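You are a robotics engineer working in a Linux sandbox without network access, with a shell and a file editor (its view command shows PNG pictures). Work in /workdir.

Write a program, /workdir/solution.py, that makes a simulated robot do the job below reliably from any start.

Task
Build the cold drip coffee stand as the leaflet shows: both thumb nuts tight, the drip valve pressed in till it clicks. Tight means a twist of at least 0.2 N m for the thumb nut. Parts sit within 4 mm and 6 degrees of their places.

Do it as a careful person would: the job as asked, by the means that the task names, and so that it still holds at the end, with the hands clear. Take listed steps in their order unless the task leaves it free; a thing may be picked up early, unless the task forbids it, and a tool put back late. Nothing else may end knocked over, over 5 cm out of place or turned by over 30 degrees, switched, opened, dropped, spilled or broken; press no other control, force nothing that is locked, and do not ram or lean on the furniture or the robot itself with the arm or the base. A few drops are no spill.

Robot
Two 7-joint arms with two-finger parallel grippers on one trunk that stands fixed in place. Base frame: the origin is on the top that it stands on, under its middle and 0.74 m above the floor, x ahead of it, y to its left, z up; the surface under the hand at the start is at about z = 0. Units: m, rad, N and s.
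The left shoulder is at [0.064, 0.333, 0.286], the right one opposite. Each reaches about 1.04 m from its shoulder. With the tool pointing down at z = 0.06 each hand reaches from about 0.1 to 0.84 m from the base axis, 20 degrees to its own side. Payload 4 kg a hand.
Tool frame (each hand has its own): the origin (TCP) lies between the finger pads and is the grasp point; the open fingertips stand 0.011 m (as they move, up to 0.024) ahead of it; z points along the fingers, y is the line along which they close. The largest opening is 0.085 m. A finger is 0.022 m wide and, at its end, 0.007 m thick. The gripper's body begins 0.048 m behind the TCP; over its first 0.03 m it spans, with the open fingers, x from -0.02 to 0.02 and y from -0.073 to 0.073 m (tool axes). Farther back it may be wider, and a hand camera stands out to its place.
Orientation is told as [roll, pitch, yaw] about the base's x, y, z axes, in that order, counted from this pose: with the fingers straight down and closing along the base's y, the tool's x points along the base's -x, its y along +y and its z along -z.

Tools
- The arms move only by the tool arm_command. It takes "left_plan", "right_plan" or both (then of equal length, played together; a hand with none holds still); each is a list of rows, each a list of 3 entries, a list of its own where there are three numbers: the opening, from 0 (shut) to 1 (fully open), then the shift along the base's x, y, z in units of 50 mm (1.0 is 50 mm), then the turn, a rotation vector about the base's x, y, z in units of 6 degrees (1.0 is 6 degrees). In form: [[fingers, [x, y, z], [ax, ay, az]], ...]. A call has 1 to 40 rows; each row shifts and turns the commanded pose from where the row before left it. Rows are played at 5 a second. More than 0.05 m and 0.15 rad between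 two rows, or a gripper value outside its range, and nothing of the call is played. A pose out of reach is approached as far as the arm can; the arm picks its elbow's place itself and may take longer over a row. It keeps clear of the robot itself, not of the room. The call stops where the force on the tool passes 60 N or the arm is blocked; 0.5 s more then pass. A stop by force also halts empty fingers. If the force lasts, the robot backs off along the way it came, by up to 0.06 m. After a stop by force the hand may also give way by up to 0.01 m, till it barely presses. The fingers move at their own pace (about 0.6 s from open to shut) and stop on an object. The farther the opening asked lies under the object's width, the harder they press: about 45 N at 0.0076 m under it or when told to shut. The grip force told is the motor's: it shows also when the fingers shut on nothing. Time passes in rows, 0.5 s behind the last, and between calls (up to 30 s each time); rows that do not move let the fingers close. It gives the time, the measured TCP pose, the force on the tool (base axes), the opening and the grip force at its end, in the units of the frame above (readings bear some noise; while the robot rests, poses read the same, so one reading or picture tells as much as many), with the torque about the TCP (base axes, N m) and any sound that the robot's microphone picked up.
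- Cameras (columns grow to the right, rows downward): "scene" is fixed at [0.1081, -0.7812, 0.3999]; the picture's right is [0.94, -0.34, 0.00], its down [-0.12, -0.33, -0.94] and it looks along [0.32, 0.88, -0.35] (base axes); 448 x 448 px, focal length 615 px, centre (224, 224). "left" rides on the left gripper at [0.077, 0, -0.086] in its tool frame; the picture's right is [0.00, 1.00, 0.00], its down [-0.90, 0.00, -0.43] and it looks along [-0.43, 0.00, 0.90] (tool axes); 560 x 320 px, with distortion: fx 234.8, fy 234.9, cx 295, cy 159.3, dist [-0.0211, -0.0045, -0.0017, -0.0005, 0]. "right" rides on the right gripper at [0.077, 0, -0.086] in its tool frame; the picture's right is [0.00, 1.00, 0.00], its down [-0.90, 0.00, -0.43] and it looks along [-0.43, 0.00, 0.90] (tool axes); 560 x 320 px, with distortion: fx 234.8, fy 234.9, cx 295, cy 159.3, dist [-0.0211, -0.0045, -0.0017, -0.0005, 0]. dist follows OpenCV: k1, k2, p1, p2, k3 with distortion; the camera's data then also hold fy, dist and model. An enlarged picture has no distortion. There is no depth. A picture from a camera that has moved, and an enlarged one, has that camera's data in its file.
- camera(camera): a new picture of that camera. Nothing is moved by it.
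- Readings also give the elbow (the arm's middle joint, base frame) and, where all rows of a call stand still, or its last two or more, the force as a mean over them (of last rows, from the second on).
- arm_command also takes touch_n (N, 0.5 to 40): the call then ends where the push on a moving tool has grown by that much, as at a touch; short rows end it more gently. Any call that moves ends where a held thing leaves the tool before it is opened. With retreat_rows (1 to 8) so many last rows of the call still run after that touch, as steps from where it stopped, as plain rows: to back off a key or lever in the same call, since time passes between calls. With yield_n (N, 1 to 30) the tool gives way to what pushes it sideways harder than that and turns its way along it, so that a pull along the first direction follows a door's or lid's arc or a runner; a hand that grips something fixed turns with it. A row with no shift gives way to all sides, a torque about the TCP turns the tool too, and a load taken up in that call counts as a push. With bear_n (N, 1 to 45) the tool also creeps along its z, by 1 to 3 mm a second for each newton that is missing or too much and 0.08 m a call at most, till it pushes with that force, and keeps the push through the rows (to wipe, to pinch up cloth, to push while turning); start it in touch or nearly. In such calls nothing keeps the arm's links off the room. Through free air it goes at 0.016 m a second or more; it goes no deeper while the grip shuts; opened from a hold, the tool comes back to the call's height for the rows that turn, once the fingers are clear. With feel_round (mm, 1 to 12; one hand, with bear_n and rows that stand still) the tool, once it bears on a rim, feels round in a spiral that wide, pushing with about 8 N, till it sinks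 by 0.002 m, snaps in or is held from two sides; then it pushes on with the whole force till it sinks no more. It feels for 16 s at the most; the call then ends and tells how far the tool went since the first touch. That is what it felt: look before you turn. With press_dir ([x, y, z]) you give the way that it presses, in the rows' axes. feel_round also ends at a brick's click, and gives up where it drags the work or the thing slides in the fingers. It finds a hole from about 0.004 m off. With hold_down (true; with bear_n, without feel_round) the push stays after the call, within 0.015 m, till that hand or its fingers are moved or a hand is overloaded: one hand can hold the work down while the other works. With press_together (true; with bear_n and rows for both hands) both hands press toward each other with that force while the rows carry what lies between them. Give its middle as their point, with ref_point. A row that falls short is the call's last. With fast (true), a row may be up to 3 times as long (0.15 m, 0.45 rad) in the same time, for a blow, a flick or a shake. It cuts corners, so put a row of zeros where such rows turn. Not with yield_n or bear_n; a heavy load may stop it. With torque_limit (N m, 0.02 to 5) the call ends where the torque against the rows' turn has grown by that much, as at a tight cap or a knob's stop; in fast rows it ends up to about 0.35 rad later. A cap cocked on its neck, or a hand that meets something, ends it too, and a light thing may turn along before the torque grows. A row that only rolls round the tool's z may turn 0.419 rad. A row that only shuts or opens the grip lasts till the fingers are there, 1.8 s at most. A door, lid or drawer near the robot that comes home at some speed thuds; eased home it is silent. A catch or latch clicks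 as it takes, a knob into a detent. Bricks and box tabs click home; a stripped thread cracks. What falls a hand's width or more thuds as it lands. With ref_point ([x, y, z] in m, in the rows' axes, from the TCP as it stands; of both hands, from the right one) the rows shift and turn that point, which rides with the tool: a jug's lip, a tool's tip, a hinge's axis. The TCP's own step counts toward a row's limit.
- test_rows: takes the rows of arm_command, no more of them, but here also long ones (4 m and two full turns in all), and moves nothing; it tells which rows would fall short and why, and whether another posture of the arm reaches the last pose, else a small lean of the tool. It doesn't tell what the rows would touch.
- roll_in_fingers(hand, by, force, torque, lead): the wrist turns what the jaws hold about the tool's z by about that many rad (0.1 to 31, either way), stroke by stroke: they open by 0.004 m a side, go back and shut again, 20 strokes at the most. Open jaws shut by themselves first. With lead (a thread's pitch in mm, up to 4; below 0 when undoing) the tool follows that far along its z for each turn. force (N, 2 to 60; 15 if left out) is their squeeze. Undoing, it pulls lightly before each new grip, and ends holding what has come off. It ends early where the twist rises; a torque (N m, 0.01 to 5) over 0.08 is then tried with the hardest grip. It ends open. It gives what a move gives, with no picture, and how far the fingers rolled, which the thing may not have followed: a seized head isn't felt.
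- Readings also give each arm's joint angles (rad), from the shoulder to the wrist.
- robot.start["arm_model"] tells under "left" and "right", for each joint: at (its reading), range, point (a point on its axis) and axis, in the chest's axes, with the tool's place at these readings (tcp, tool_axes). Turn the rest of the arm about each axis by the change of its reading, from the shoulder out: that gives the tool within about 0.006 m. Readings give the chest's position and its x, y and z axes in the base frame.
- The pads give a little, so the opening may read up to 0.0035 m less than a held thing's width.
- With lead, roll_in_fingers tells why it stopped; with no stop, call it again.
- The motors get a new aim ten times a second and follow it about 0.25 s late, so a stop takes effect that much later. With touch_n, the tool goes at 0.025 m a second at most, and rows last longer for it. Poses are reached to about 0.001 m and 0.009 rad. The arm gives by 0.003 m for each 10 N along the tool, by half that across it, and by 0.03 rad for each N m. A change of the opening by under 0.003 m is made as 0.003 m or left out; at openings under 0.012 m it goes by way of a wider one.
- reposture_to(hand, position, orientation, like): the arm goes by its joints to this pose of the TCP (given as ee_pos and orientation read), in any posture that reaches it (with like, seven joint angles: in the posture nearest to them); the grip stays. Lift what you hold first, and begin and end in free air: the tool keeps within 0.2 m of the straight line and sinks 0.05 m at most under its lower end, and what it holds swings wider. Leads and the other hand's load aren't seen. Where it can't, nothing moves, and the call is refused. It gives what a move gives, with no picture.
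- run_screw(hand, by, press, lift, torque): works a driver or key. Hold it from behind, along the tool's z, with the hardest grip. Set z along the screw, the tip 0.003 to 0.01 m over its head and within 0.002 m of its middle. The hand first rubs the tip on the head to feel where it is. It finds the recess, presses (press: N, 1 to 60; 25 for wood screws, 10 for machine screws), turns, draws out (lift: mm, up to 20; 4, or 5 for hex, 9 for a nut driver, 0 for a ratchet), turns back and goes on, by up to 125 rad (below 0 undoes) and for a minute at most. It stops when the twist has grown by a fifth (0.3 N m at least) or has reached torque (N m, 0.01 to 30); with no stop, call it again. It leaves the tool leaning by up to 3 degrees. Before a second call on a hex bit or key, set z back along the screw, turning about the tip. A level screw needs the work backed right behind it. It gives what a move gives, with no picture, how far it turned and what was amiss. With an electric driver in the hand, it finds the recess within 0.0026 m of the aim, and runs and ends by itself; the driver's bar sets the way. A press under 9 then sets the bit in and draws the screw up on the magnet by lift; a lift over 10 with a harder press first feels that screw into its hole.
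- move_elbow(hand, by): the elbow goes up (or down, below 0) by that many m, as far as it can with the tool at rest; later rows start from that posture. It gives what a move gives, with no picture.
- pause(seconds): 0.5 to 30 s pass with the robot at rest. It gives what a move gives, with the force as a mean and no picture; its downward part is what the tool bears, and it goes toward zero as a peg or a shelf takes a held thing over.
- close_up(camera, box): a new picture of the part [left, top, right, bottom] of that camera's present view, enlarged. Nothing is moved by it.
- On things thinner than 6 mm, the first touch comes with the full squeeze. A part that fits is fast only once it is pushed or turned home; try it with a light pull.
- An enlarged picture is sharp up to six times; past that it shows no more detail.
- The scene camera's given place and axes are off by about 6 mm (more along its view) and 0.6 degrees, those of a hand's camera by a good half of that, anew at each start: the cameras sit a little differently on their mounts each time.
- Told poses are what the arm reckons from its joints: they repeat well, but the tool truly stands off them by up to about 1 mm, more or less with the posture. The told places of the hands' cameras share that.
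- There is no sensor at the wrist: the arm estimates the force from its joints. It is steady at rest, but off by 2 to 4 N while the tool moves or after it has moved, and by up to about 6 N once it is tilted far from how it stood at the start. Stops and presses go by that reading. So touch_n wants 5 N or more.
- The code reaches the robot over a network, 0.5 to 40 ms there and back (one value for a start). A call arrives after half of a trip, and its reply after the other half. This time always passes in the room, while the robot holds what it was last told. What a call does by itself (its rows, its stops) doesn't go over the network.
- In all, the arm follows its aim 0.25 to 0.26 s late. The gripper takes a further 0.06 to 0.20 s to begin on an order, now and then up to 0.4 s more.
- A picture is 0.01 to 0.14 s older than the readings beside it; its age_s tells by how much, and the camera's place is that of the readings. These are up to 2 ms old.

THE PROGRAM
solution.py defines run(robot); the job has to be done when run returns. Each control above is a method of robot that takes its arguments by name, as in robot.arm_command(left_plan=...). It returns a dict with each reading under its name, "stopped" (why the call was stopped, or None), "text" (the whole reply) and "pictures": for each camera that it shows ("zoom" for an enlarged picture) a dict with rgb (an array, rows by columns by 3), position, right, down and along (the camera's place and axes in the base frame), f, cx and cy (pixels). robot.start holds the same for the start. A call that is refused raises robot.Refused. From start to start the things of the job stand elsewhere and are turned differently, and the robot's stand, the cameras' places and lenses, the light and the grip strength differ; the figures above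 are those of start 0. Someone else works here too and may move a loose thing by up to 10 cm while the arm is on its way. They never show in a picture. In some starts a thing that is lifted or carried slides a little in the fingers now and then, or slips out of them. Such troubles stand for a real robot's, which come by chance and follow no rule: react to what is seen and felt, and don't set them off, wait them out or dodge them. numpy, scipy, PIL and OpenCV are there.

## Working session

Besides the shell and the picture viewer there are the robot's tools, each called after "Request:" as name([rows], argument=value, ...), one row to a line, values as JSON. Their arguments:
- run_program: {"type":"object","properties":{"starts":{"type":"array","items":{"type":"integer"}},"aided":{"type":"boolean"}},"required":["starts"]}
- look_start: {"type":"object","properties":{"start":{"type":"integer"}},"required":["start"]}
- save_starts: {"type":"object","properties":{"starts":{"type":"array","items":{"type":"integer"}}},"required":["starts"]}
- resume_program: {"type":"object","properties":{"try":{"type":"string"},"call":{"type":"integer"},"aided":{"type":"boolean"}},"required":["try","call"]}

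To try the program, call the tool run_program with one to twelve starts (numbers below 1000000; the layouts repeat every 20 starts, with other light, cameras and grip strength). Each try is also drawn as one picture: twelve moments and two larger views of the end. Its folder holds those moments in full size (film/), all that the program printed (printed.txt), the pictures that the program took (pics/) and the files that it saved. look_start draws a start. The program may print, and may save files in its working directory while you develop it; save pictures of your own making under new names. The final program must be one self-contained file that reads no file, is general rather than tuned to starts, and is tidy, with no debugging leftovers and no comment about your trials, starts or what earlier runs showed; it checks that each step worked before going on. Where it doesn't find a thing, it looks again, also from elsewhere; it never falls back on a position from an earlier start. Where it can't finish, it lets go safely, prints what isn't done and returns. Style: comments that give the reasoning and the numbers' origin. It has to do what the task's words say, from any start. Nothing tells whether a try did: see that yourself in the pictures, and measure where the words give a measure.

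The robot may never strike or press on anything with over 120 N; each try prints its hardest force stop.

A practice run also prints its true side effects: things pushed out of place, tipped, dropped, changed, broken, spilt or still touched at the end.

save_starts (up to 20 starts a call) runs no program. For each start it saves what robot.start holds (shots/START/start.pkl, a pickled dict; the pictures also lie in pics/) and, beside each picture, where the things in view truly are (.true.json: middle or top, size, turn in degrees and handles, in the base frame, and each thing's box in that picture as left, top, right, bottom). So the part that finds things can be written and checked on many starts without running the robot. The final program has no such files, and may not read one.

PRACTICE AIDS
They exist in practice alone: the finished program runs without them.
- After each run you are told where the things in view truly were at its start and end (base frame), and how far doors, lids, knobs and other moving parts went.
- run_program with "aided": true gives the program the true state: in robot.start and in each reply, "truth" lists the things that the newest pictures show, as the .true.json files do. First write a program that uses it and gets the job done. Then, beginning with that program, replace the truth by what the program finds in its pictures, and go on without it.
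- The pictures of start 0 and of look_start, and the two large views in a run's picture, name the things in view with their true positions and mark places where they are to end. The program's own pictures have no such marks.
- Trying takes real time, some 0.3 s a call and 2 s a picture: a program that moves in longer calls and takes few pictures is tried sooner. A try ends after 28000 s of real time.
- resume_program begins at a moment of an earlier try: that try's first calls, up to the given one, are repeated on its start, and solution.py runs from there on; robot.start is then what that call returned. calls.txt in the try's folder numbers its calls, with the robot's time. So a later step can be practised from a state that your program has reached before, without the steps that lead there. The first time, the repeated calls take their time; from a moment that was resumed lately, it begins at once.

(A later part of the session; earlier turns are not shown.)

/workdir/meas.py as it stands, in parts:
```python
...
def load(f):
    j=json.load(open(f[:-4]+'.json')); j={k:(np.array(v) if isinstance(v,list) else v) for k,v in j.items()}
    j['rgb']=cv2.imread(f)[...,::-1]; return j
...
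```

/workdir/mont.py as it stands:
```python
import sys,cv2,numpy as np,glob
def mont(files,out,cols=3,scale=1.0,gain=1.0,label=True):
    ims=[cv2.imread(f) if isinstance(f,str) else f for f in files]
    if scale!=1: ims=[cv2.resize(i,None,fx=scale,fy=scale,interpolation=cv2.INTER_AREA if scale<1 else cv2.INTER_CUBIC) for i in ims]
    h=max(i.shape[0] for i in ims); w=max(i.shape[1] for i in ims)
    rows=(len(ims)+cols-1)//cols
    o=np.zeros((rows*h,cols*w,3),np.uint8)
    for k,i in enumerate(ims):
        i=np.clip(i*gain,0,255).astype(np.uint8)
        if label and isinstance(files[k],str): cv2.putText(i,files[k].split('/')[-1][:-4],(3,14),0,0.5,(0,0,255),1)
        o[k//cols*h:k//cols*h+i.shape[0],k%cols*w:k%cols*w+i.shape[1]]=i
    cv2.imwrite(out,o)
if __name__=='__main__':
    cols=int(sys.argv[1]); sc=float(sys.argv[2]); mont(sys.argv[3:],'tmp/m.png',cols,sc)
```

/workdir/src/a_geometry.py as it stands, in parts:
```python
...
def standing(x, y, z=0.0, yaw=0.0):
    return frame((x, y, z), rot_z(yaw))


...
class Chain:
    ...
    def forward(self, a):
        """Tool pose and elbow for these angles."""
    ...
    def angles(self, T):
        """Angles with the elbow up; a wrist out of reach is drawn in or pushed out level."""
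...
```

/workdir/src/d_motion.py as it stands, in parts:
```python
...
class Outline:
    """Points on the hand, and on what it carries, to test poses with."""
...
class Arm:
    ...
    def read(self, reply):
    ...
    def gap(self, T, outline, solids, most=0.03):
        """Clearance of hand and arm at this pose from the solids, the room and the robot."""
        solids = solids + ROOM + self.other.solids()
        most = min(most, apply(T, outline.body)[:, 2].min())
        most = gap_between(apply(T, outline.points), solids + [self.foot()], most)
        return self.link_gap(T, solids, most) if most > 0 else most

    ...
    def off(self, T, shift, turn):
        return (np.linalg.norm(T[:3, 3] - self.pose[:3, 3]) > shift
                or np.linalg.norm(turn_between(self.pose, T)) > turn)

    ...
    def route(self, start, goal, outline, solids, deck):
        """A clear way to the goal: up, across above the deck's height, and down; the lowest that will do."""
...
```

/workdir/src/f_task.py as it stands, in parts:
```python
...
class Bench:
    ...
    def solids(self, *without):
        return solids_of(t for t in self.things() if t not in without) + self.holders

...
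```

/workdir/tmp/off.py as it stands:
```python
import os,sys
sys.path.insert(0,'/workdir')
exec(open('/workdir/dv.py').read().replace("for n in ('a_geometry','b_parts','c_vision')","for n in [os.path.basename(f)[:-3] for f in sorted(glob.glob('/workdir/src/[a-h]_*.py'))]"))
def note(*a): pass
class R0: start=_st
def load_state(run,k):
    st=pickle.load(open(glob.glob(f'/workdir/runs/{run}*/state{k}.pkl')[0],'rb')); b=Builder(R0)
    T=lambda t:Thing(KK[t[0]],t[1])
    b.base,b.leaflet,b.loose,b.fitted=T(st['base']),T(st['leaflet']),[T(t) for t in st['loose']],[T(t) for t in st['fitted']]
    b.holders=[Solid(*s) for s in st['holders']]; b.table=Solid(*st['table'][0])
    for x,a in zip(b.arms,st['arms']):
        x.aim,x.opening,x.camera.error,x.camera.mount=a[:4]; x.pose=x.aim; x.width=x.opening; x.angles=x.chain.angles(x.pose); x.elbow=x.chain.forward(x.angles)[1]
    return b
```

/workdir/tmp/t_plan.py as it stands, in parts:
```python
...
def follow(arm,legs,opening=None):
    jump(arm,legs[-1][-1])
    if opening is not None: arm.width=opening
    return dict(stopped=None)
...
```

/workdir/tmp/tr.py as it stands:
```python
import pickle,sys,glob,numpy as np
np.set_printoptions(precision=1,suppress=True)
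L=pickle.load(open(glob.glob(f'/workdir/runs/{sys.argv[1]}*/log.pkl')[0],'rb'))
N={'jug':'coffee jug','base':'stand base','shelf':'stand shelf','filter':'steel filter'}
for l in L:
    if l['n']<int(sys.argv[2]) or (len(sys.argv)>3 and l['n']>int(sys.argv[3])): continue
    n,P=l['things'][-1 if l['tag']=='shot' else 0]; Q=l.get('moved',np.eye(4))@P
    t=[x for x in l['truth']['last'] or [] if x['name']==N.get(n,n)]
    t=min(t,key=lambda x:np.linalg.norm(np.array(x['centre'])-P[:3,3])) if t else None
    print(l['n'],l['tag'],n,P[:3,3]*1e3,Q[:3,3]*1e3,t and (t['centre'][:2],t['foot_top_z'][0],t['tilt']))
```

View /workdir/tmp/m.png

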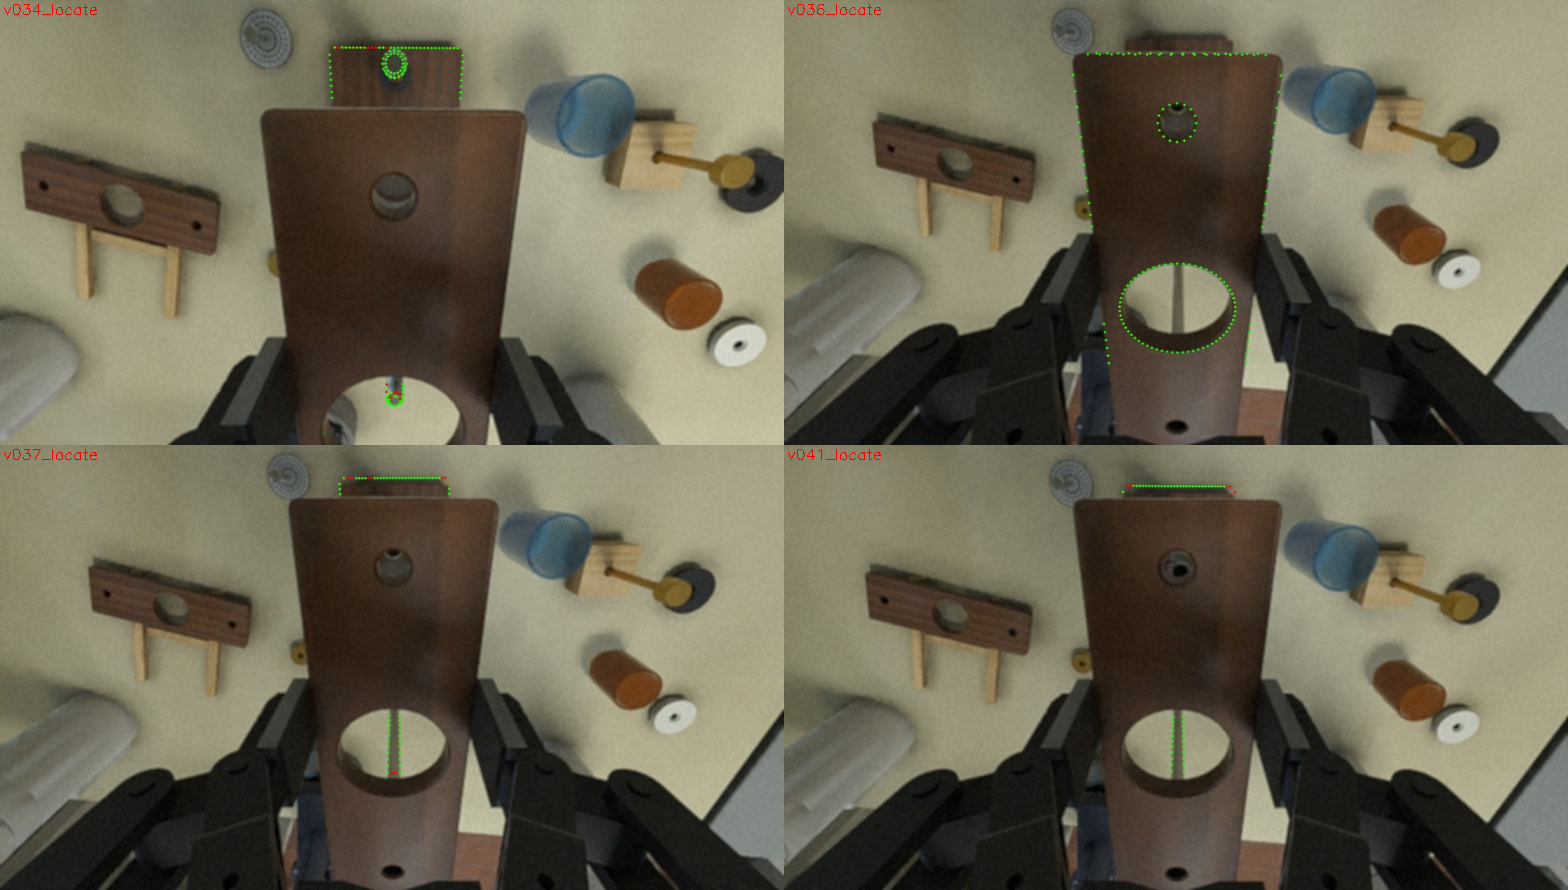

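```bash
cd /workdir; f(){ grep -v "posture\|TEXT move_elbow\| now " runs/030_start$1/notes.txt | cut -c1-140; }; f 51 | awk '/STEP/{c++} c>=1' | head -48; echo; f 50 | awk '/STEP/{c++} c>=1' | head -26;  python3 tmp/tr.py 030_start50 5 12
```

```text
[44] STEP long sleeve True right 45.00 1.00
  #1 locate long sleeve: sup 0.84 n 89 shift [-1.72 -0.2   0.  ] turn [0. 0. 0.]
  lower 47.93 False [ -0.28  -1.25 -48.02] [0.1 2.7 1.7]
  #2 locate long sleeve: sup 0.86 n 82 shift [0.76 0.03 0.  ] turn [0. 0. 0.]
  grip 18.40 [0.2 2.9 2.1]
  #3 held long sleeve: sup 0.86 n 71 shift [-2.78 -0.25  6.81] turn [ 0.   -0.96  0.  ]
  #4 locate base: sup 0.51 n 43 shift [-6.76  0.14  0.  ] turn [0.   0.   0.12]
  #5 locate base: sup 0.59 n 38 shift [ 0.07  0.09 -0.06] turn [ 0. -0. -0.]
  #6 held long sleeve: sup 0.77 n 74 shift [ 0.39  0.17 -0.19] turn [-0.   -0.14  0.  ]
  #7 held long sleeve: sup 0.79 n 74 shift [ 0.45  0.06 -1.22] turn [-0.   -0.26  0.  ]
  #8 locate base: sup 0.53 n 46 shift [-5.48 -0.54  0.  ] turn [0. 0. 0.]
  lower 27.90 True [ 0.22 -0.73 17.64] [-0.2  1.9  1.1]
  #10 held long sleeve: sup 0.80 n 85 shift [ 2.68  0.64 -8.61] turn [-0.   -2.13  0.02]
  seat 255.16 [-4.03  5.28]
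  RETRY long sleeve 255.16
  #11 held long sleeve: sup 0.83 n 94 shift [  6.03   0.08 -14.44] turn [ 0.    4.08 -0.03]
  #12 locate base: sup 0.41 n 42 shift [ 0.83  0.15 -0.09] turn [ 0.   -0.   -0.29]
  lower 9.67 False [ 0.34 -1.48 -9.93] [-0.7  2.8  0.7]
  lower 232.07 False [  -0.16   -0.78 -230.76] [-0.6  2.2  0.3]
  lower 11.57 True [ 0.04 -1.08 -4.59] [-0.1  1.2  1.9]
  lower 5.67 True [ 0.24 -1.08  0.  ] [-0.3  0.9  0.6]
  seat -0.35 [ 0.54 -1.06]
  #14 locate long sleeve: sup 0.86 n 102 shift [ 0.51  0.29 -0.56] turn [0. 0. 0.]
== state 1 at call 79
[79] STEP long sleeve True right 45.00 1.00
  #15 locate long sleeve: sup 0.86 n 104 shift [-1.16 -0.44  0.  ] turn [0. 0. 0.]
  lower 47.93 False [  0.13  -0.97 -48.32] [-1.2  2.2  1.5]
  #16 locate long sleeve: sup 0.92 n 98 shift [ 0.75 -0.07  0.  ] turn [0. 0. 0.]
  grip 18.90 [-1.1  2.2  1.6]
  #17 held long sleeve: sup 0.94 n 80 shift [ 0.18  0.3  -0.71] turn [-0.   -0.14  0.  ]
  #18 locate base+: sup 0.61 n 92 shift [ 5.94 -3.75  0.  ] turn [0.   0.   2.69]
  #19 locate base: sup 0.78 n 59 shift [ 5.96 -0.57  0.  ] turn [0. 0. 0.]
  #20 held long sleeve: sup 0.91 n 80 shift [-0.1   0.1   0.04] turn [ 0.    0.08 -0.  ]
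  #21 held long sleeve: sup 0.83 n 80 shift [ 0.06 -0.01 -0.05] turn [ 0.    0.03 -0.  ]
  #22 locate base: sup 0.70 n 65 shift [ 0.12  0.11 -0.18] turn [ 0.04 -0.01 -0.25]
  lower 9.37 False [-0.16 -1.31 -9.31] [-1.9  4.3  0.3]
  lower 232.71 False [  -0.36   -0.91 -235.35] [-3.5  3.   0.6]
  lower 7.29 True [-0.16 -0.51 -4.04] [-2.   2.9  1.5]
  lower 5.89 True [-0.26 -0.61  0.  ] [-1.9  2.3  1.3]
  seat -0.11 [-0.34 -0.65]
  #24 locate long sleeve: sup 0.93 n 98 shift [3.48 0.24 0.03] turn [0. 0. 0.]
== state 2 at call 106
[106] STEP jug True right 50.00 0.91
  #25 locate jug: sup 0.60 n 243 shift [ 0.22 -1.24  0.  ] turn [0. 0. 0.]
  lower 110.75 False [   0.4    -0.85 -110.55] [0.  1.4 1.8]
  #26 locate jug: sup 0.48 n 226 shift [-0.8  -0.01  0.  ] turn [0. 0. 0.]
  grip 56.40 [-0.6  1.7  2.4]
  #27 held jug: sup 0.49 n 186 shift [-0.16  0.09 -0.09] turn [-0.   -0.16  0.  ]

[99] STEP long sleeve True left 45.00 1.00
  #1 locate long sleeve: sup 0.89 n 106 shift [-0.31 -1.61  0.  ] turn [0. 0. 0.]
  lower 48.13 False [  0.24  -0.27 -48.22] [-2.1 -1.6  1.4]
  #2 locate long sleeve: sup 0.88 n 114 shift [ 0.9  -0.14  0.  ] turn [0. 0. 0.]
  grip 18.50 [-2.1 -1.5  1.8]
  #3 held long sleeve: sup 0.93 n 85 shift [ 0.14 -0.33 -0.46] turn [-0.  -0.3  0. ]
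  #4 locate base: sup 0.84 n 129 shift [-0.26 -0.7  -0.69] turn [-0.19  0.12 -0.2 ]
  #5 locate base: sup 0.89 n 87 shift [-0.26 -0.04  0.02] turn [-0.08  0.1  -0.11]
  #6 held long sleeve: sup 0.90 n 78 shift [ 3.53  0.25 -0.26] turn [-0.    1.91 -0.01]
  #7 held long sleeve: sup 0.89 n 78 shift [-0.02 -0.12 -0.05] turn [-0.    0.02  0.  ]
  #8 locate base: sup 0.78 n 123 shift [-0.33 -0.14 -0.22] turn [ 0.01  0.05 -0.16]
  lower 9.89 False [-0.23 -0.48 -9.42] [-1.8 -1.2  0.4]
  lower 232.59 True [ -0.33  -0.88 -45.13] [-4.7 -3.9 -1.2]
  lower 186.99 False [  -1.73   -2.18 -186.9 ] [-6.9 -5.6  2.1]
  lower 10.10 True [-1.63 -2.18 -4.61] [-4.5 -3.   1.8]
  lower 5.40 True [-1.63 -2.18  0.  ] [-4.5 -2.9  1.5]
  seat -0.60 [-1.61 -2.39]
  #10 locate long sleeve: sup 0.91 n 91 shift [ 5.93  0.19 -0.29] turn [0. 0. 0.]
[129] trouble the long sleeve does not stay where it was put
  detect shelf [206.79 318.12  12.  ] 0.72
  detect shelf [295.22 336.03  12.  ] 0.67
  detect long sleeve [493.3  371.51  10.  ] 0.68
  detect long sleeve [499.78 321.74  10.  ] 0.57
  detect short sleeve [506.28 272.28  10.  ] 0.72
  detect short sleeve [608.   252.89   0.  ] 0.27
  detect water tank [419.98  90.74   0.  ] 0.52
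5 locate base [260.8  69.8   0. ] [260.6  70.7  -0.1] ([0.26, 0.069], 0.0, 0)
6 locate long sleeve [285.2 134.2 288.1] [285.4 134.  287.9] ([0.285, 0.133], 0.288, 0)
7 locate long sleeve [286.1 134.6 287.5] [286.1 134.7 287.5] ([0.287, 0.135], 0.288, 2)
8 locate base [260.7  70.1   0. ] [260.8  70.7  -0.3] ([0.26, 0.069], 0.0, 0)
9 shot long sleeve [285.5 135.5 267.9] [285.5 135.5 267.9] ([0.286, 0.136], 0.268, 2)
10 locate long sleeve [285.9 135.8  22. ] [283.  130.6  21.7] ([0.286, 0.134], 0.022, 0)
```

```bash
cd /workdir; python3 tmp/tr.py 030_start51 1 24; python3 mont.py 3 0.55 runs/030_start51/v003* runs/030_start51/v004* runs/030_start51/v005* runs/030_start51/v008* runs/030_start51/v024* runs/030_start50/v010*
```

```text
1 locate long sleeve [431.3 398.   10. ] [431.8 396.3  10. ] ([0.431, 0.397], 0.01, 0)
2 locate long sleeve [431.8 396.3  10. ] [431.6 397.1  10. ] ([0.431, 0.397], 0.01, 0)
3 locate long sleeve [431.9 397.   57.3] [432.3 396.   64.1] ([0.432, 0.396], 0.037, 1)
4 locate base [203.6 153.    0. ] [207.4 147.3   0. ] ([0.203, 0.153], 0.0, 0)
5 locate base [207.4 147.3   0. ] [207.3 147.3  -0.1] ([0.203, 0.153], 0.0, 0)
6 locate long sleeve [252.2 203.  295.2] [251.7 203.4 295. ] ([0.252, 0.203], 0.267, 2)
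7 locate long sleeve [256.4 196.4 295.7] [255.9 197.1 294.5] ([0.256, 0.196], 0.268, 1)
8 locate base [207.3 147.3   0. ] [210.9 143.1   0. ] ([0.203, 0.153], 0.0, 0)
9 shot long sleeve [260.  194.4 285.9] [260.  194.4 285.9] ([0.258, 0.194], 0.263, 3)
10 locate long sleeve [260.2 193.3 285.7] [256.1 198.1 277.2] ([0.259, 0.194], 0.263, 3)
11 locate long sleeve [256.5 196.7 278.1] [257.4 195.4 263.6] ([0.259, 0.193], 0.264, 3)
12 locate base [210.9 143.1   0. ] [210.  143.9  -0.1] ([0.203, 0.153], 0.0, 0)
13 shot long sleeve [260.3 192.1 267.7] [260.3 192.1 267.7] ([0.263, 0.188], 0.268, 5)
14 locate long sleeve [260.1 192.8  22. ] [259.6 193.1  21.4] ([0.26, 0.192], 0.022, 0)
15 locate long sleeve [433.3 447.4  10. ] [433.8 446.2  10. ] ([0.434, 0.447], 0.01, 0)
16 locate long sleeve [433.8 446.2  10. ] [433.8 447.   10. ] ([0.434, 0.447], 0.01, 0)
17 locate long sleeve [434.  446.7  57.3] [433.7 447.1  56.6] ([0.434, 0.447], 0.057, 0)
18 locate base [210.9 143.1   0. ] [206.2 151.4   0. ] ([0.203, 0.153], 0.0, 0)
19 locate base [206.2 151.4   0. ] [201.7 155.3   0. ] ([0.203, 0.153], 0.0, 0)
20 locate long sleeve [192.9 139.3 287.9] [193.1 139.1 287.9] ([0.193, 0.139], 0.288, 0)
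21 locate long sleeve [155.8 102.2 287.8] [155.8 102.3 287.8] ([0.156, 0.102], 0.288, 0)
22 locate base [201.7 155.3   0. ] [201.6 154.9  -0.2] ([0.203, 0.153], 0.0, 0)
23 shot long sleeve [155.8 102.6 267.4] [155.8 102.6 267.4] ([0.156, 0.102], 0.268, 0)
24 locate long sleeve [154.7 103.2  22. ] [151.7 105.   22. ] ([0.155, 0.103], 0.022, 0)
```

View /workdir/tmp/m.png

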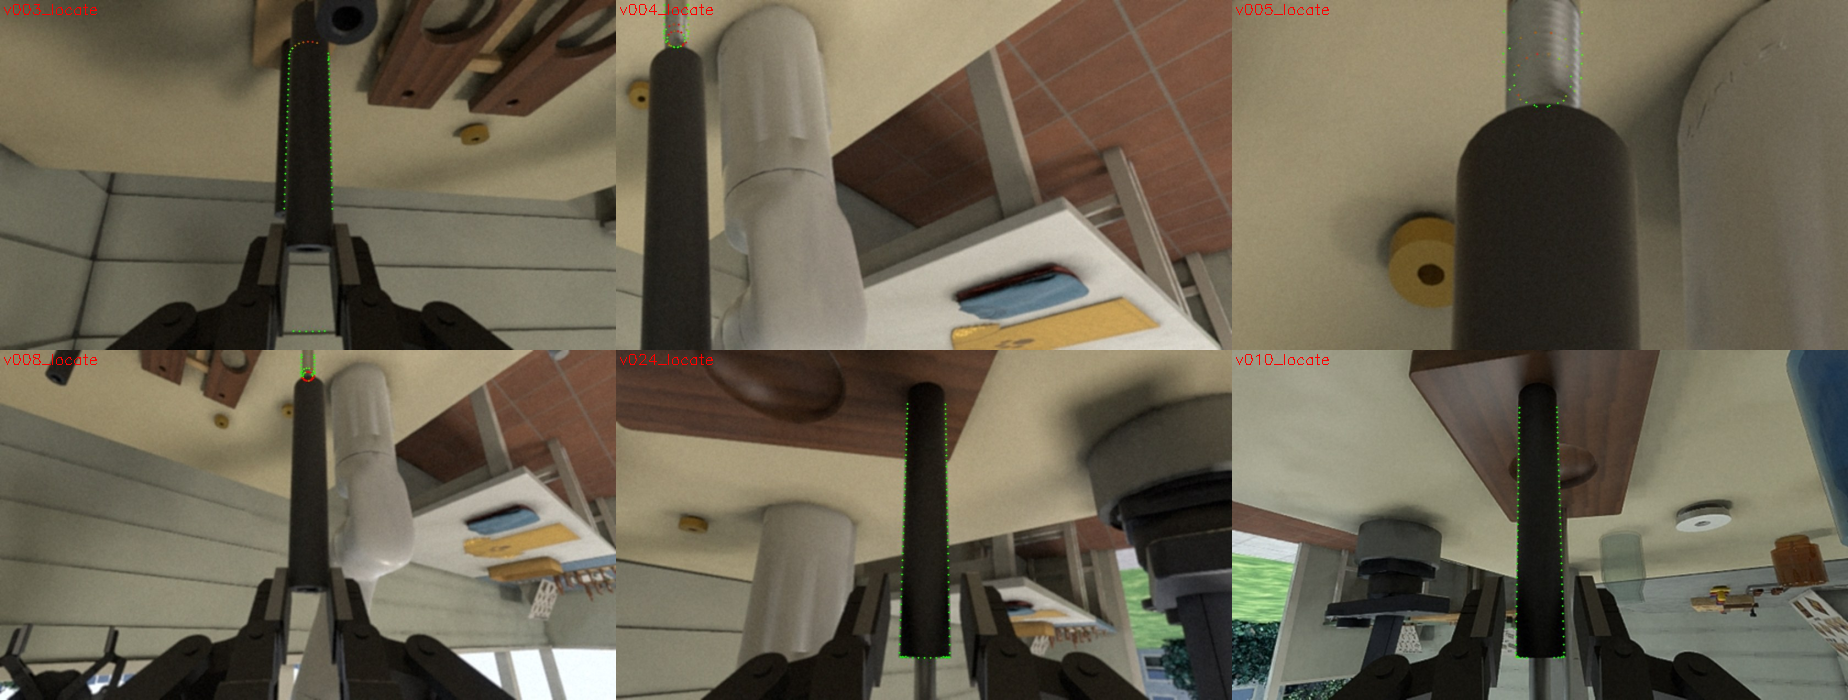

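```bash
cd /workdir; f(){ grep -v "posture\|TEXT move_elbow\| now \|detect" runs/030_start$1/notes.txt | cut -c1-150; }; for s in 46 47 48 51; do echo "=== $s"; f $s | grep -B7 -A3 "trouble.*\(slipped\|does not sit\)" | head -30; done; cat > tmp/a3.py <<'E'
import pickle,numpy as np
for s in range(40,52):
    try: TL=pickle.load(open(f'/workdir/runs/030_start{s}/truths.pkl','rb'))
    except: continue
    first={}
    for call,clock,tr in TL:
        for t in tr:
            c=np.array(t['centre']); L=first.setdefault(t['name'],[])
            if not any(np.linalg.norm(c-p)<0.004 for p in L):
                L.append(c)
                if call>12 and t['foot_top_z'][0]<0.011 and len(L)>(2 if t['name'] in('long sleeve','short sleeve','stand shelf','thumb nut') else 1): print(s,call,round(clock or 0),t['name'],c,t['tilt'],'was',np.round(L[0],3))
E
python3 tmp/a3.py
```

```text
=== 46
  #10 locate long sleeve: sup 0.94 n 100 shift [ 0.52 -0.16 -0.26] turn [0. 0. 0.]
== state 1 at call 93
[93] STEP long sleeve True left 45.00 1.00
  #11 locate long sleeve: sup 0.89 n 106 shift [ 1.2  -0.73  0.  ] turn [0. 0. 0.]
  lower 48.13 False [  0.33   0.07 -47.62] [1.3 1.7 1.2]
  #12 locate long sleeve: sup 0.93 n 116 shift [-0.23 -0.22  0.  ] turn [0. 0. 0.]
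  grip 18.40 [1.8 1.8 0.8]
[104] trouble the long sleeve has slipped from the fingers
[129] STEP long sleeve True left 45.00 1.00
  #13 locate long sleeve: sup 0.89 n 104 shift [ 0.29 -0.39  0.  ] turn [0. 0. 0.]
  lower 48.43 False [ -0.24   0.75 -48.02] [-3.9  0.9  1.1]
=== 47
  #152 locate drip valve: sup 0.77 n 113 shift [ 0.   -0.78  0.  ] turn [0. 0. 0.]
  lower 39.59 False [ -0.35  -1.68 -39.61] [-1.5  1.2  1.1]
  #153 locate drip valve: sup 0.82 n 117 shift [0.02 0.01 0.  ] turn [0. 0. 0.]
  grip 22.10 [-1.5  1.3  1.1]
  #154 held drip valve: sup 0.75 n 87 shift [ 0.08 -0.79  0.22] turn [0.   0.14 0.  ]
   SOUND heard thud
   TEXT arm_command heard: thud
[483] trouble the drip valve has slipped from the fingers
Traceback (most recent call last):
  File "solution.py", line 1812, in place
    self.put(move, step)
=== 48
  #11 locate long sleeve: sup 0.92 n 113 shift [ 0.49 -0.09  0.  ] turn [0. 0. 0.]
  lower 47.43 False [ -0.21   0.28 -48.22] [-2.6  1.1  2.2]
  #12 locate long sleeve: sup 0.94 n 121 shift [-0.28 -0.28  0.  ] turn [0. 0. 0.]
  grip 18.00 [-2.4  1.1  2.4]
  #13 held long sleeve: sup 0.92 n 85 shift [-0.14 -0.36 -0.13] turn [-0.   -0.04  0.  ]
   SOUND heard thud
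   TEXT arm_command heard: thud
[97] trouble the long sleeve has slipped from the fingers
[122] STEP long sleeve True left 45.00 1.00
  #14 locate long sleeve: sup 0.59 n 112 shift [ 1.09 -0.15  0.  ] turn [0. 0. 0.]
  lower 47.93 False [ -0.25  -0.71 -47.92] [-1.5  0.4 -0.8]
=== 51
  #63 locate filter: sup 0.71 n 34 shift [ 0.16 -0.37  0.04] turn [0. 0. 0.]
== state 6 at call 211
[211] STEP cup lid True left 0.00 1.00
  #64 locate cup lid: sup 0.87 n 131 shift [0.49 0.08 0.  ] turn [0. 0. 0.]
  lower 130.51 False [  -0.01   -0.1  -130.44] [-0.4 -0.4  1.9]
  #65 locate cup lid: sup 0.81 n 131 shift [ 0.35 -0.11  0.  ] turn [0. 0. 0.]
  grip 53.10 [-0.4 -0.5  2.2]
[219] trouble the cup lid has slipped from the fingers
[244] STEP cup lid True left 0.00 1.00
  #66 locate cup lid: sup 0.83 n 132 shift [0.72 0.29 0.  ] turn [0. 0. 0.]
  lower 130.61 False [  -0.41   -0.06 -130.14] [-0.2  0.3  2.3]
40 254 416 stand base [0.178 0.117 0.132] 0 was [0.176 0.121 0.132]
42 238 476 grounds cup [ 0.282 -0.3    0.034] 0 was [ 0.239 -0.349  0.034]
43 373 893 thumb nut [0.361 0.08  0.01 ] 0 was [0.158 0.523 0.007]
44 111 255 stand base [0.299 0.048 0.134] 2 was [0.303 0.05  0.132]
47 379 967 thumb nut [0.381 0.039 0.011] 1 was [0.511 0.51  0.007]
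47 396 1003 thumb nut [0.381 0.04  0.007] 2 was [0.511 0.51  0.007]
47 483 1325 drip valve [ 0.336 -0.036  0.009] 86 was [ 0.439 -0.071  0.066]
48 97 233 long sleeve [0.558 0.31  0.058] 46 was [0.515 0.381 0.07 ]
48 98 234 long sleeve [0.581 0.307 0.014] 95 was [0.515 0.381 0.07 ]
49 193 324 stand base [0.416 0.062 0.132] 0 was [0.42  0.06  0.132]
49 280 442 stand base [0.416 0.056 0.132] 0 was [0.42  0.06  0.132]
51 219 427 cup lid [ 0.192 -0.053  0.008] 0 was [ 0.18  -0.037  0.008]
51 372 720 thumb nut [0.341 0.08  0.012] 0 was [0.136 0.435 0.007]
51 373 722 thumb nut [0.341 0.08  0.007] 0 was [0.136 0.435 0.007]
```

```bash
cd /workdir; for s in 45 46 44 47 40; do echo "=== $s"; cat runs/030_start$s/printed.txt | grep -v RETRY | cut -c1-200 | tail -5;  grep -v "detect" runs/030_start$s/notes.txt | grep -B9 -A14 -m1 "Traceback" | cut -c1-170 | grep -v '^    [a-z~^ ]*\(\^\|~\)' | grep -v "^    [a-z]"; done
```

```text
=== 45
ENDED Trouble('the right arm was stopped on its way: stopped in row 9 (right hand): the arm was blocked; the commanded pose is now the measured one')
     now [ 0.42 -0.01  0.42  1.72  0.06  1.23 -0.27] [ 2.97 -1.51  0.54] [ 0.35  0.28 -0.1 ]
  posture right [ 0.96  0.31  0.39  1.36 -0.31  1.54  1.82] [0.28 1.72] [ 39.08 -11.06  -2.01]
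   TEXT move_elbow right hand out of reach, approached as far as the arm can: row 1
     now [ 0.96  0.31  0.39  1.36 -0.31  1.54  1.82] [ 38.98 -11.16  -3.01] [ 0.35 -0.04 -0.  ]
  posture right [ 0.48 -0.38  0.07  1.94  0.3   1.16  2.53] [-0.37  2.6 ] [-9.3  12.83 -0.35]
  posture right [ 0.94  0.64  0.07  0.81 -0.06  1.9   3.02] [0.64 3.  ] [ 9.62 -8.63  1.32]
   TEXT arm_command the right wrist leant on something, up to 39 N
   TEXT arm_command stopped in row 9 (right hand): the arm was blocked; the commanded pose is now the measured one
  short [-132.3 -467.6   21.6] stopped in row 9 (right hand): the arm was blocked; the commanded pose is now the measured one
Traceback (most recent call last):
  File "solution.py", line 1914, in run
  File "solution.py", line 1279, in survey
  File "solution.py", line 1241, in calibrate
  File "solution.py", line 1214, in views_from
  File "solution.py", line 1210, in park
=== 46
0 Looking again, since the long sleeve has slipped from the fingers.
1 2 3 4 5 6 7 8 Looking again, since the right arm finds no way.
ENDED Trouble('the right arm finds no way')
  posture right [ 1.15  1.03  0.42  0.71 -0.35  1.27 -0.07] [ 1.   -0.23] [ 50.11 -12.13 -10.16]
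   TEXT move_elbow right hand out of reach, approached as far as the arm can: row 1
     now [ 1.18  1.02  0.34  0.71 -0.27  1.26 -0.1 ] [ 42.01 -11.13  -6.26] [ 0.05  0.18 -0.04]
  #93 locate shelf: sup 0.79 n 208 shift [0.28 0.06 0.  ] turn [ 0.    0.   -0.13]
  lower 129.17 False [   0.32   -0.04 -130.74] [2.5 0.4 0.2]
  #94 locate shelf: sup 0.78 n 156 shift [ 0.46 -0.02  0.  ] turn [ 0.    0.   -0.01]
  grip 56.00 [2.3 0.2 0.5]
  #95 held shelf: sup 0.80 n 140 shift [-0.27 -0.19 -0.71] turn [-0.   -0.26  0.  ]
[349] trouble the right arm finds no way
Traceback (most recent call last):
  File "solution.py", line 1812, in place
  File "solution.py", line 1712, in put
  File "solution.py", line 1206, in travel
<run_path>.Trouble: the right arm finds no way

During handling of the above exception, another exception occurred:

Traceback (most recent call last):
  File "solution.py", line 1918, in run
=== 44
2 Looking again, since the right arm finds no way.
3 4 5 6 7 8 9 10 11 12 13 ENDED Trouble('the drip valve does not click')
  #173 locate drip valve: sup 0.88 n 57 shift [-0.42 -0.11  0.39] turn [0. 0. 0.]
  press 2.00 [ 0.32  1.34 -0.61] [-0.5 -0.8  2. ] []
  press 4.00 [ 0.62  1.44 -0.61] [-0.8 -1.1  6.3] []
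  press 6.00 [ 0.62  1.34 -0.71] [ 0.9 -0.3  9.6] []
  press 8.00 [ 0.72  1.44 -0.71] [ 0.2 -0.4 12.3] []
  press 10.00 [ 0.72  1.44 -0.71] [ 0.6  0.3 13.6] []
  press 12.00 [ 0.62  1.44 -0.81] [ 0.6 -0.2 16.8] []
  press 14.00 [ 0.62  1.44 -0.81] [-0.1 -0.9 19.9] []
  #174 locate drip valve: sup 0.86 n 57 shift [-0.08 -0.19  0.53] turn [0. 0. 0.]
Traceback (most recent call last):
  File "solution.py", line 1918, in run
  File "solution.py", line 1828, in do
  File "solution.py", line 1767, in click_home
<run_path>.Trouble: the drip valve does not click

  posture right [-0.02  0.41 -1.19  1.26  0.38  1.71  0.45] [0.27 0.82] [ 90.26  62.6  -21.91]
   TEXT move_elbow right hand out of reach, approached as far as the arm can: row 1
     now [-0.24  0.31 -0.76  1.26  0.21  1.66  0.61] [46.16 37.6  -6.81] [1.2 0.4 0.1]
=== 47
0 1 2 3 4 5 6 7 8 9 10 11 12 13 Looking again, since the drip valve has slipped from the fingers.
ENDED Trouble('the right arm finds no way')
  lower 39.59 False [ -0.35  -1.68 -39.61] [-1.5  1.2  1.1]
  #153 locate drip valve: sup 0.82 n 117 shift [0.02 0.01 0.  ] turn [0. 0. 0.]
  grip 22.10 [-1.5  1.3  1.1]
  #154 held drip valve: sup 0.75 n 87 shift [ 0.08 -0.79  0.22] turn [0.   0.14 0.  ]
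   SOUND heard thud
   TEXT arm_command heard: thud
   TEXT arm_command stopped in row 22 (right hand): the held thing left the tool; the commanded pose is now the measured one
  short [-102.93   61.8   111.79] stopped in row 22 (right hand): the held thing left the tool; the commanded pose is now the measured one
[483] trouble the drip valve has slipped from the fingers
Traceback (most recent call last):
  File "solution.py", line 1812, in place
  File "solution.py", line 1712, in put
  File "solution.py", line 1200, in travel
  File "solution.py", line 1043, in follow
  File "solution.py", line 953, in play
=== 40
Looking again, since the long sleeve does not go into its place.
Looking again, since the long sleeve does not go into its place.
Looking again, since the long sleeve does not go into its place.
Looking again, since the long sleeve does not go into its place.
ENDED Trouble('the right arm finds no way')
   TEXT move_elbow left hand out of reach, approached as far as the arm can: row 1
     now [ 0.47  0.27  0.4   1.26 -0.1   1.63 -0.71] [ 19.24 -18.51  -0.64] [-0.4  0.4 -0.1]
  posture right [-0.19 -0.27 -0.24  1.85 -0.2   1.5   1.15] [-0.25  1.04] [-17.69 -37.46  -1.12]
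  posture right [-0.07  0.22 -0.14  1.39 -0.11  1.52  1.38] [0.22 1.41] [ 3.06  3.98 -0.46]
  posture right [ 0.47  0.34  0.02  1.23 -0.13  1.65  2.06] [0.34 2.05] [ 4.61 -7.49 -0.03]
  posture right [ 0.79  0.04  0.2   1.6  -0.08  1.63  2.56] [0.03 2.56] [ 7.67 -4.11 -0.2 ]
  posture right [ 0.79  0.04  0.2   1.6  -0.08  1.63  2.56] [0.03 2.56] [ 7.67 -4.11 -0.2 ]
  posture right [ 0.79  0.04  0.2   1.6  -0.08  1.63  2.56] [0.03 2.56] [ 7.67 -4.11 -0.2 ]
  posture right [ 0.79  0.04  0.2   1.6  -0.08  1.63  2.56] [0.03 2.56] [ 7.67 -4.11 -0.2 ]
Traceback (most recent call last):
  File "solution.py", line 1812, in place
  File "solution.py", line 1723, in put
  File "solution.py", line 1708, in insert
<run_path>.Trouble: the long sleeve does not go into its place

During handling of the above exception, another exception occurred:

Traceback (most recent call last):
  File "solution.py", line 1918, in run
```

```bash
cd /workdir; ls runs/030_start45 runs/030_start45/film runs/030_start45/pics | head -70; tail -8 runs/030_start45/calls.txt | cut -c1-300
```

```text
runs/030_start45:
calls.txt
film
film.png
log.pkl
notes.txt
pics
printed.txt
solution.py
truths.pkl

runs/030_start45/film:
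00_0s.png
01_12s.png
02_30s.png
03_35s.png
04_42s.png
05_48s.png
06_60s.png
07_71s.png
08_77s.png
09_83s.png
10_94s.png
11_96s.png

runs/030_start45/pics:
000_left.json
000_left.png
000_right.json
000_right.png
000_scene.json
000_scene.png
013_zoom.json
013_zoom.png
016_zoom.json
016_zoom.png
019_zoom.json
019_zoom.png
023_zoom.json
023_zoom.png
028_zoom.json
028_zoom.png
031_zoom.json
031_zoom.png
033_zoom.json
033_zoom.png
036_zoom.json
036_zoom.png
040_zoom.json
040_zoom.png
044_zoom.json
044_zoom.png
048_zoom.json
048_zoom.png
051_zoom.json
051_zoom.png
053_zoom.json
053_zoom.png
36 83.7 s move_elbow
37 83.7 s close_up
38 88.1 s arm_command
39 88.1 s close_up
40 91.0 s arm_command
41 91.0 s close_up
42 94.4 s arm_command
43 95.6 s arm_command
```

View /workdir/runs/030_start45/film.png

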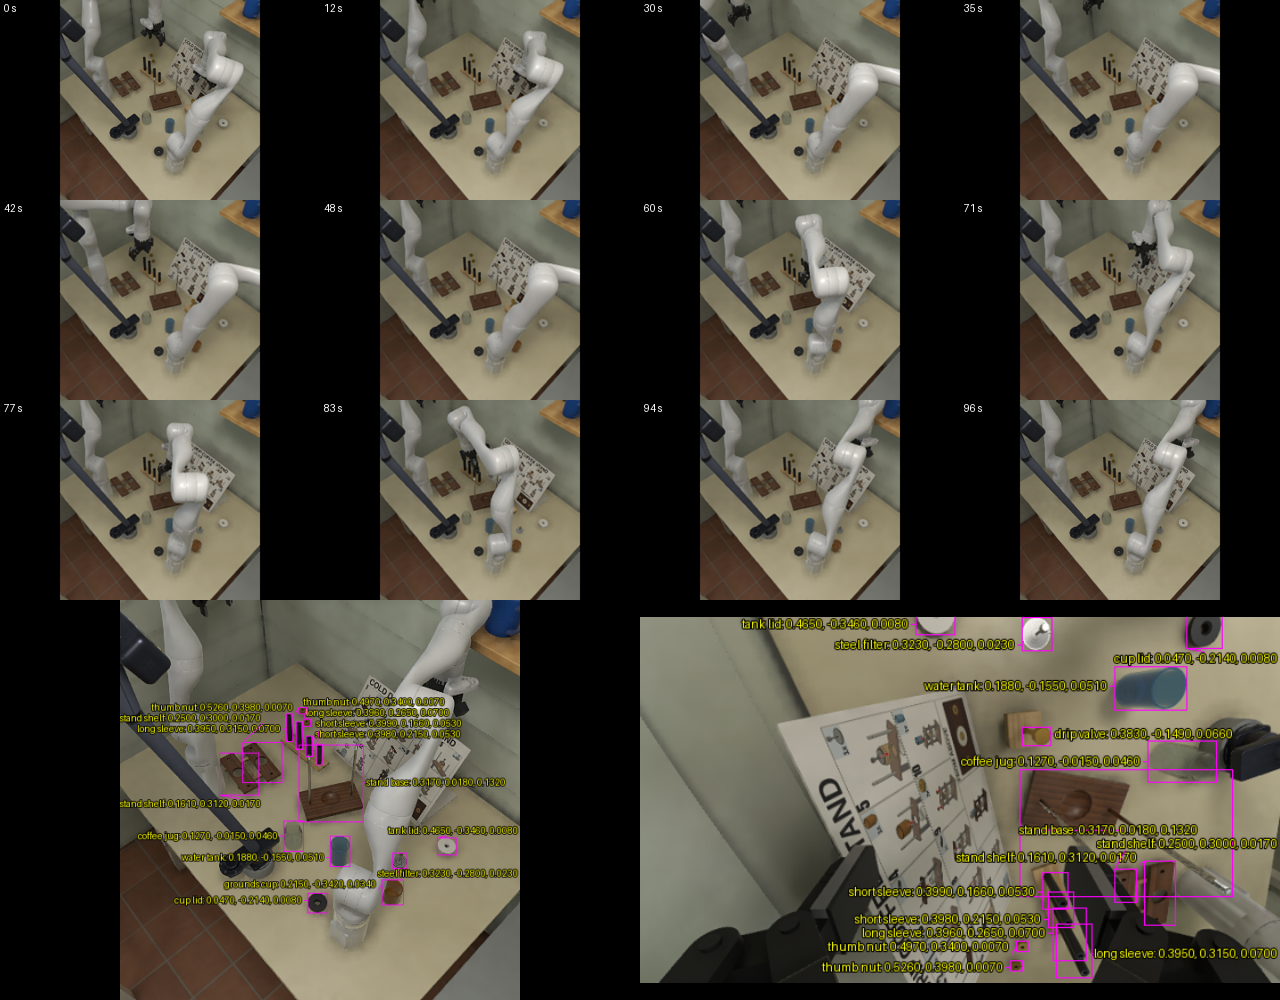

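```bash
cd /workdir; cat > tmp/a4.py <<'E'
exec(open('/workdir/tmp/off.py').read())
b=load_state('030_start43',0); b.loose=[];b.holders=[];b.leaflet=None
b.base.pose=standing(0.317,0.018,0,-0.5)
arm=b.arms[1]; a=np.array([0.94,0.64,0.07,0.81,-0.06,1.9,3.02])
o=arm.other; o.pose=o.home; o.elbow=o.chain.forward(o.chain.angles(o.home))[1]
arm.pose=arm.aim=arm.chain.forward(a)[0]; arm.angles=a
legs=arm.route(arm.aim,arm.home,Outline(0.085),b.solids(),0.276)
P=[]
arm.play=lambda poses,*a,**k:P.extend(poses)
arm.follow(legs)
for i,T in enumerate(P[:14]): print(i+1,T[:3,3]*1e3,'wrist',(T[:3,3]-arm.chain.hand*T[:3,2])*1e3,'gap',arm.gap(T,Outline(.085),[],0.08)*1e3, (arm.home[:3,3]-T[:3,3])*1e3)
E
python3 tmp/a4.py; python3 mont.py 2 1.3 runs/030_start45/film/10* runs/030_start45/film/11*
```

```text
1 [348.59   77.852 358.663] wrist [379.108 134.032 661.49 ] gap 80.00000000000001 [  21.41  -697.852   41.337]
2 [381.486  48.258 361.737] wrist [415.057  98.788 665.235] gap 80.00000000000001 [ -11.486 -668.258   38.263]
3 [411.358  16.004 364.717] wrist [447.231  60.8   668.852] gap 80.00000000000001 [ -41.358 -636.004   35.283]
4 [437.991 -18.6   367.602] wrist [475.425  20.465 672.338] gap 80.00000000000001 [ -67.991 -601.4     32.398]
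5 [461.204 -55.228 370.391] wrist [499.478 -21.803 675.693] gap 69.07459430592583 [ -91.204 -564.772   29.609]
6 [480.848 -93.541 373.081] wrist [519.273 -65.583 678.914] gap 50.78345436116998 [-110.848 -526.459   26.919]
7 [ 496.808 -133.187  375.672] wrist [ 534.731 -110.449  681.999] gap 36.90704720688825 [-126.808 -486.813   24.328]
8 [ 509.004 -173.811  378.162] wrist [ 545.82  -155.971  684.948] gap 27.466343496132023 [-139.004 -446.189   21.838]
9 [ 517.391 -215.052  380.549] wrist [ 552.549 -201.726  687.759] gap 22.439521312871907 [-147.391 -404.948   19.451]
10 [ 521.958 -256.549  382.833] wrist [ 554.967 -247.294  690.43 ] gap 21.762975228261254 [-151.958 -363.451   17.167]
11 [ 522.729 -297.948  385.011] wrist [ 553.165 -292.27   692.961] gap 25.332740312185734 [-152.729 -322.052   14.989]
12 [ 519.761 -338.897  387.083] wrist [ 547.271 -336.263  695.348] gap 32.450923962991254 [-149.761 -281.103   12.917]
13 [ 513.143 -379.057  389.047] wrist [ 537.451 -378.9    697.593] gap 40.49346455980301 [-143.143 -240.943   10.953]
14 [ 502.995 -418.101  390.902] wrist [ 523.902 -419.831  699.692] gap 52.28049536237339 [-132.995 -201.899    9.098]
```

View /workdir/tmp/m.png

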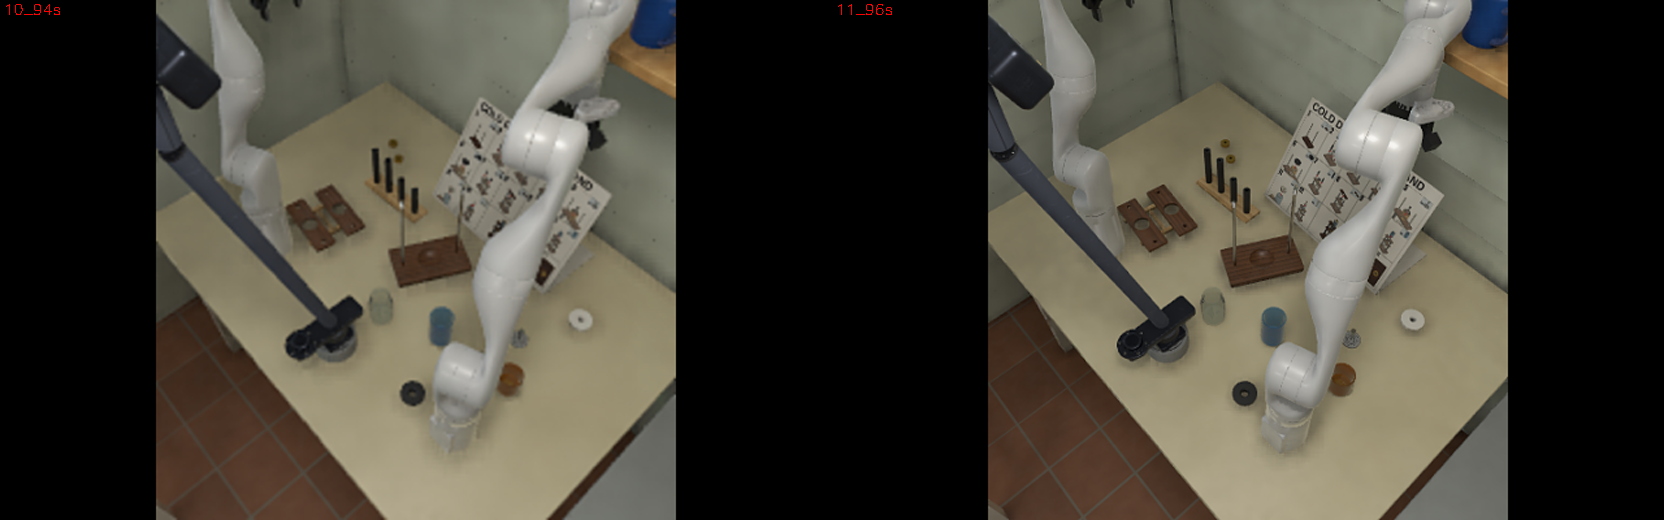

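```bash
cd /workdir; cat > tmp/a5.py <<'E'
import pickle,glob,numpy as np
np.set_printoptions(precision=0,suppress=True)
for fn in sorted(glob.glob('/workdir/runs/0[23]*/state0.pkl')):
    st=pickle.load(open(fn,'rb')); P,h=st['table'][0][:2]
    print(fn.split('/')[-2],(P[:2,3]-h[:2])*1e3,(P[:2,3]+h[:2])*1e3,'leaflet',st['leaflet'][1][:2,3]*1e3)
E
python3 tmp/a5.py; python3 mont.py 4 0.9 runs/030_start4[0-7]/film/00_0s.png; ls runs | head -40 | tr '\n' ' '
```

```text
023_start0 [  20. -490.] [738. 733.] leaflet [568.  27.]
024_start0 [  20. -490.] [738. 733.] leaflet [568.  27.]
025_start0 [  20. -490.] [738. 733.] leaflet [568.  27.]
027_start0 [  20. -653.] [738. 735.] leaflet [568.  27.]
030_start40 [  20. -502.] [738. 735.] leaflet [570.  26.]
030_start41 [  20. -630.] [738. 738.] leaflet [588. -48.]
030_start42 [  20. -638.] [738. 735.] leaflet [523. -66.]
030_start43 [  20. -497.] [738. 735.] leaflet [540. 169.]
030_start44 [  20. -642.] [738. 738.] leaflet [593. -39.]
030_start46 [  20. -655.] [738. 735.] leaflet [546.  28.]
030_start47 [  20. -642.] [738. 738.] leaflet [572.  -0.]
030_start48 [  20. -642.] [738. 735.] leaflet [589.   2.]
030_start49 [  20. -655.] [738. 735.] leaflet [582. -40.]
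030_start50 [  20. -587.] [738. 735.] leaflet [592.  43.]
030_start51 [  20. -508.] [738. 733.] leaflet [531.  83.]
002_start1 003_start0 004_start0 005_start0 006_start0 007_start0 008_start0 009_start20 009_start21 009_start22 009_start23 010_start24 010_start25 010_start26 010_start27 010_start28 010_start29 010_start30 010_start31 011_start32 011_start33 011_start34 011_start35 011_start36 011_start37 011_start38 011_start39 012_start24 013_start24 014_start24 015_start24 016_start24 017_start24 018_start24 019_start24 020_start24 021_start24 022_start24 023_start0 024_start0 
```

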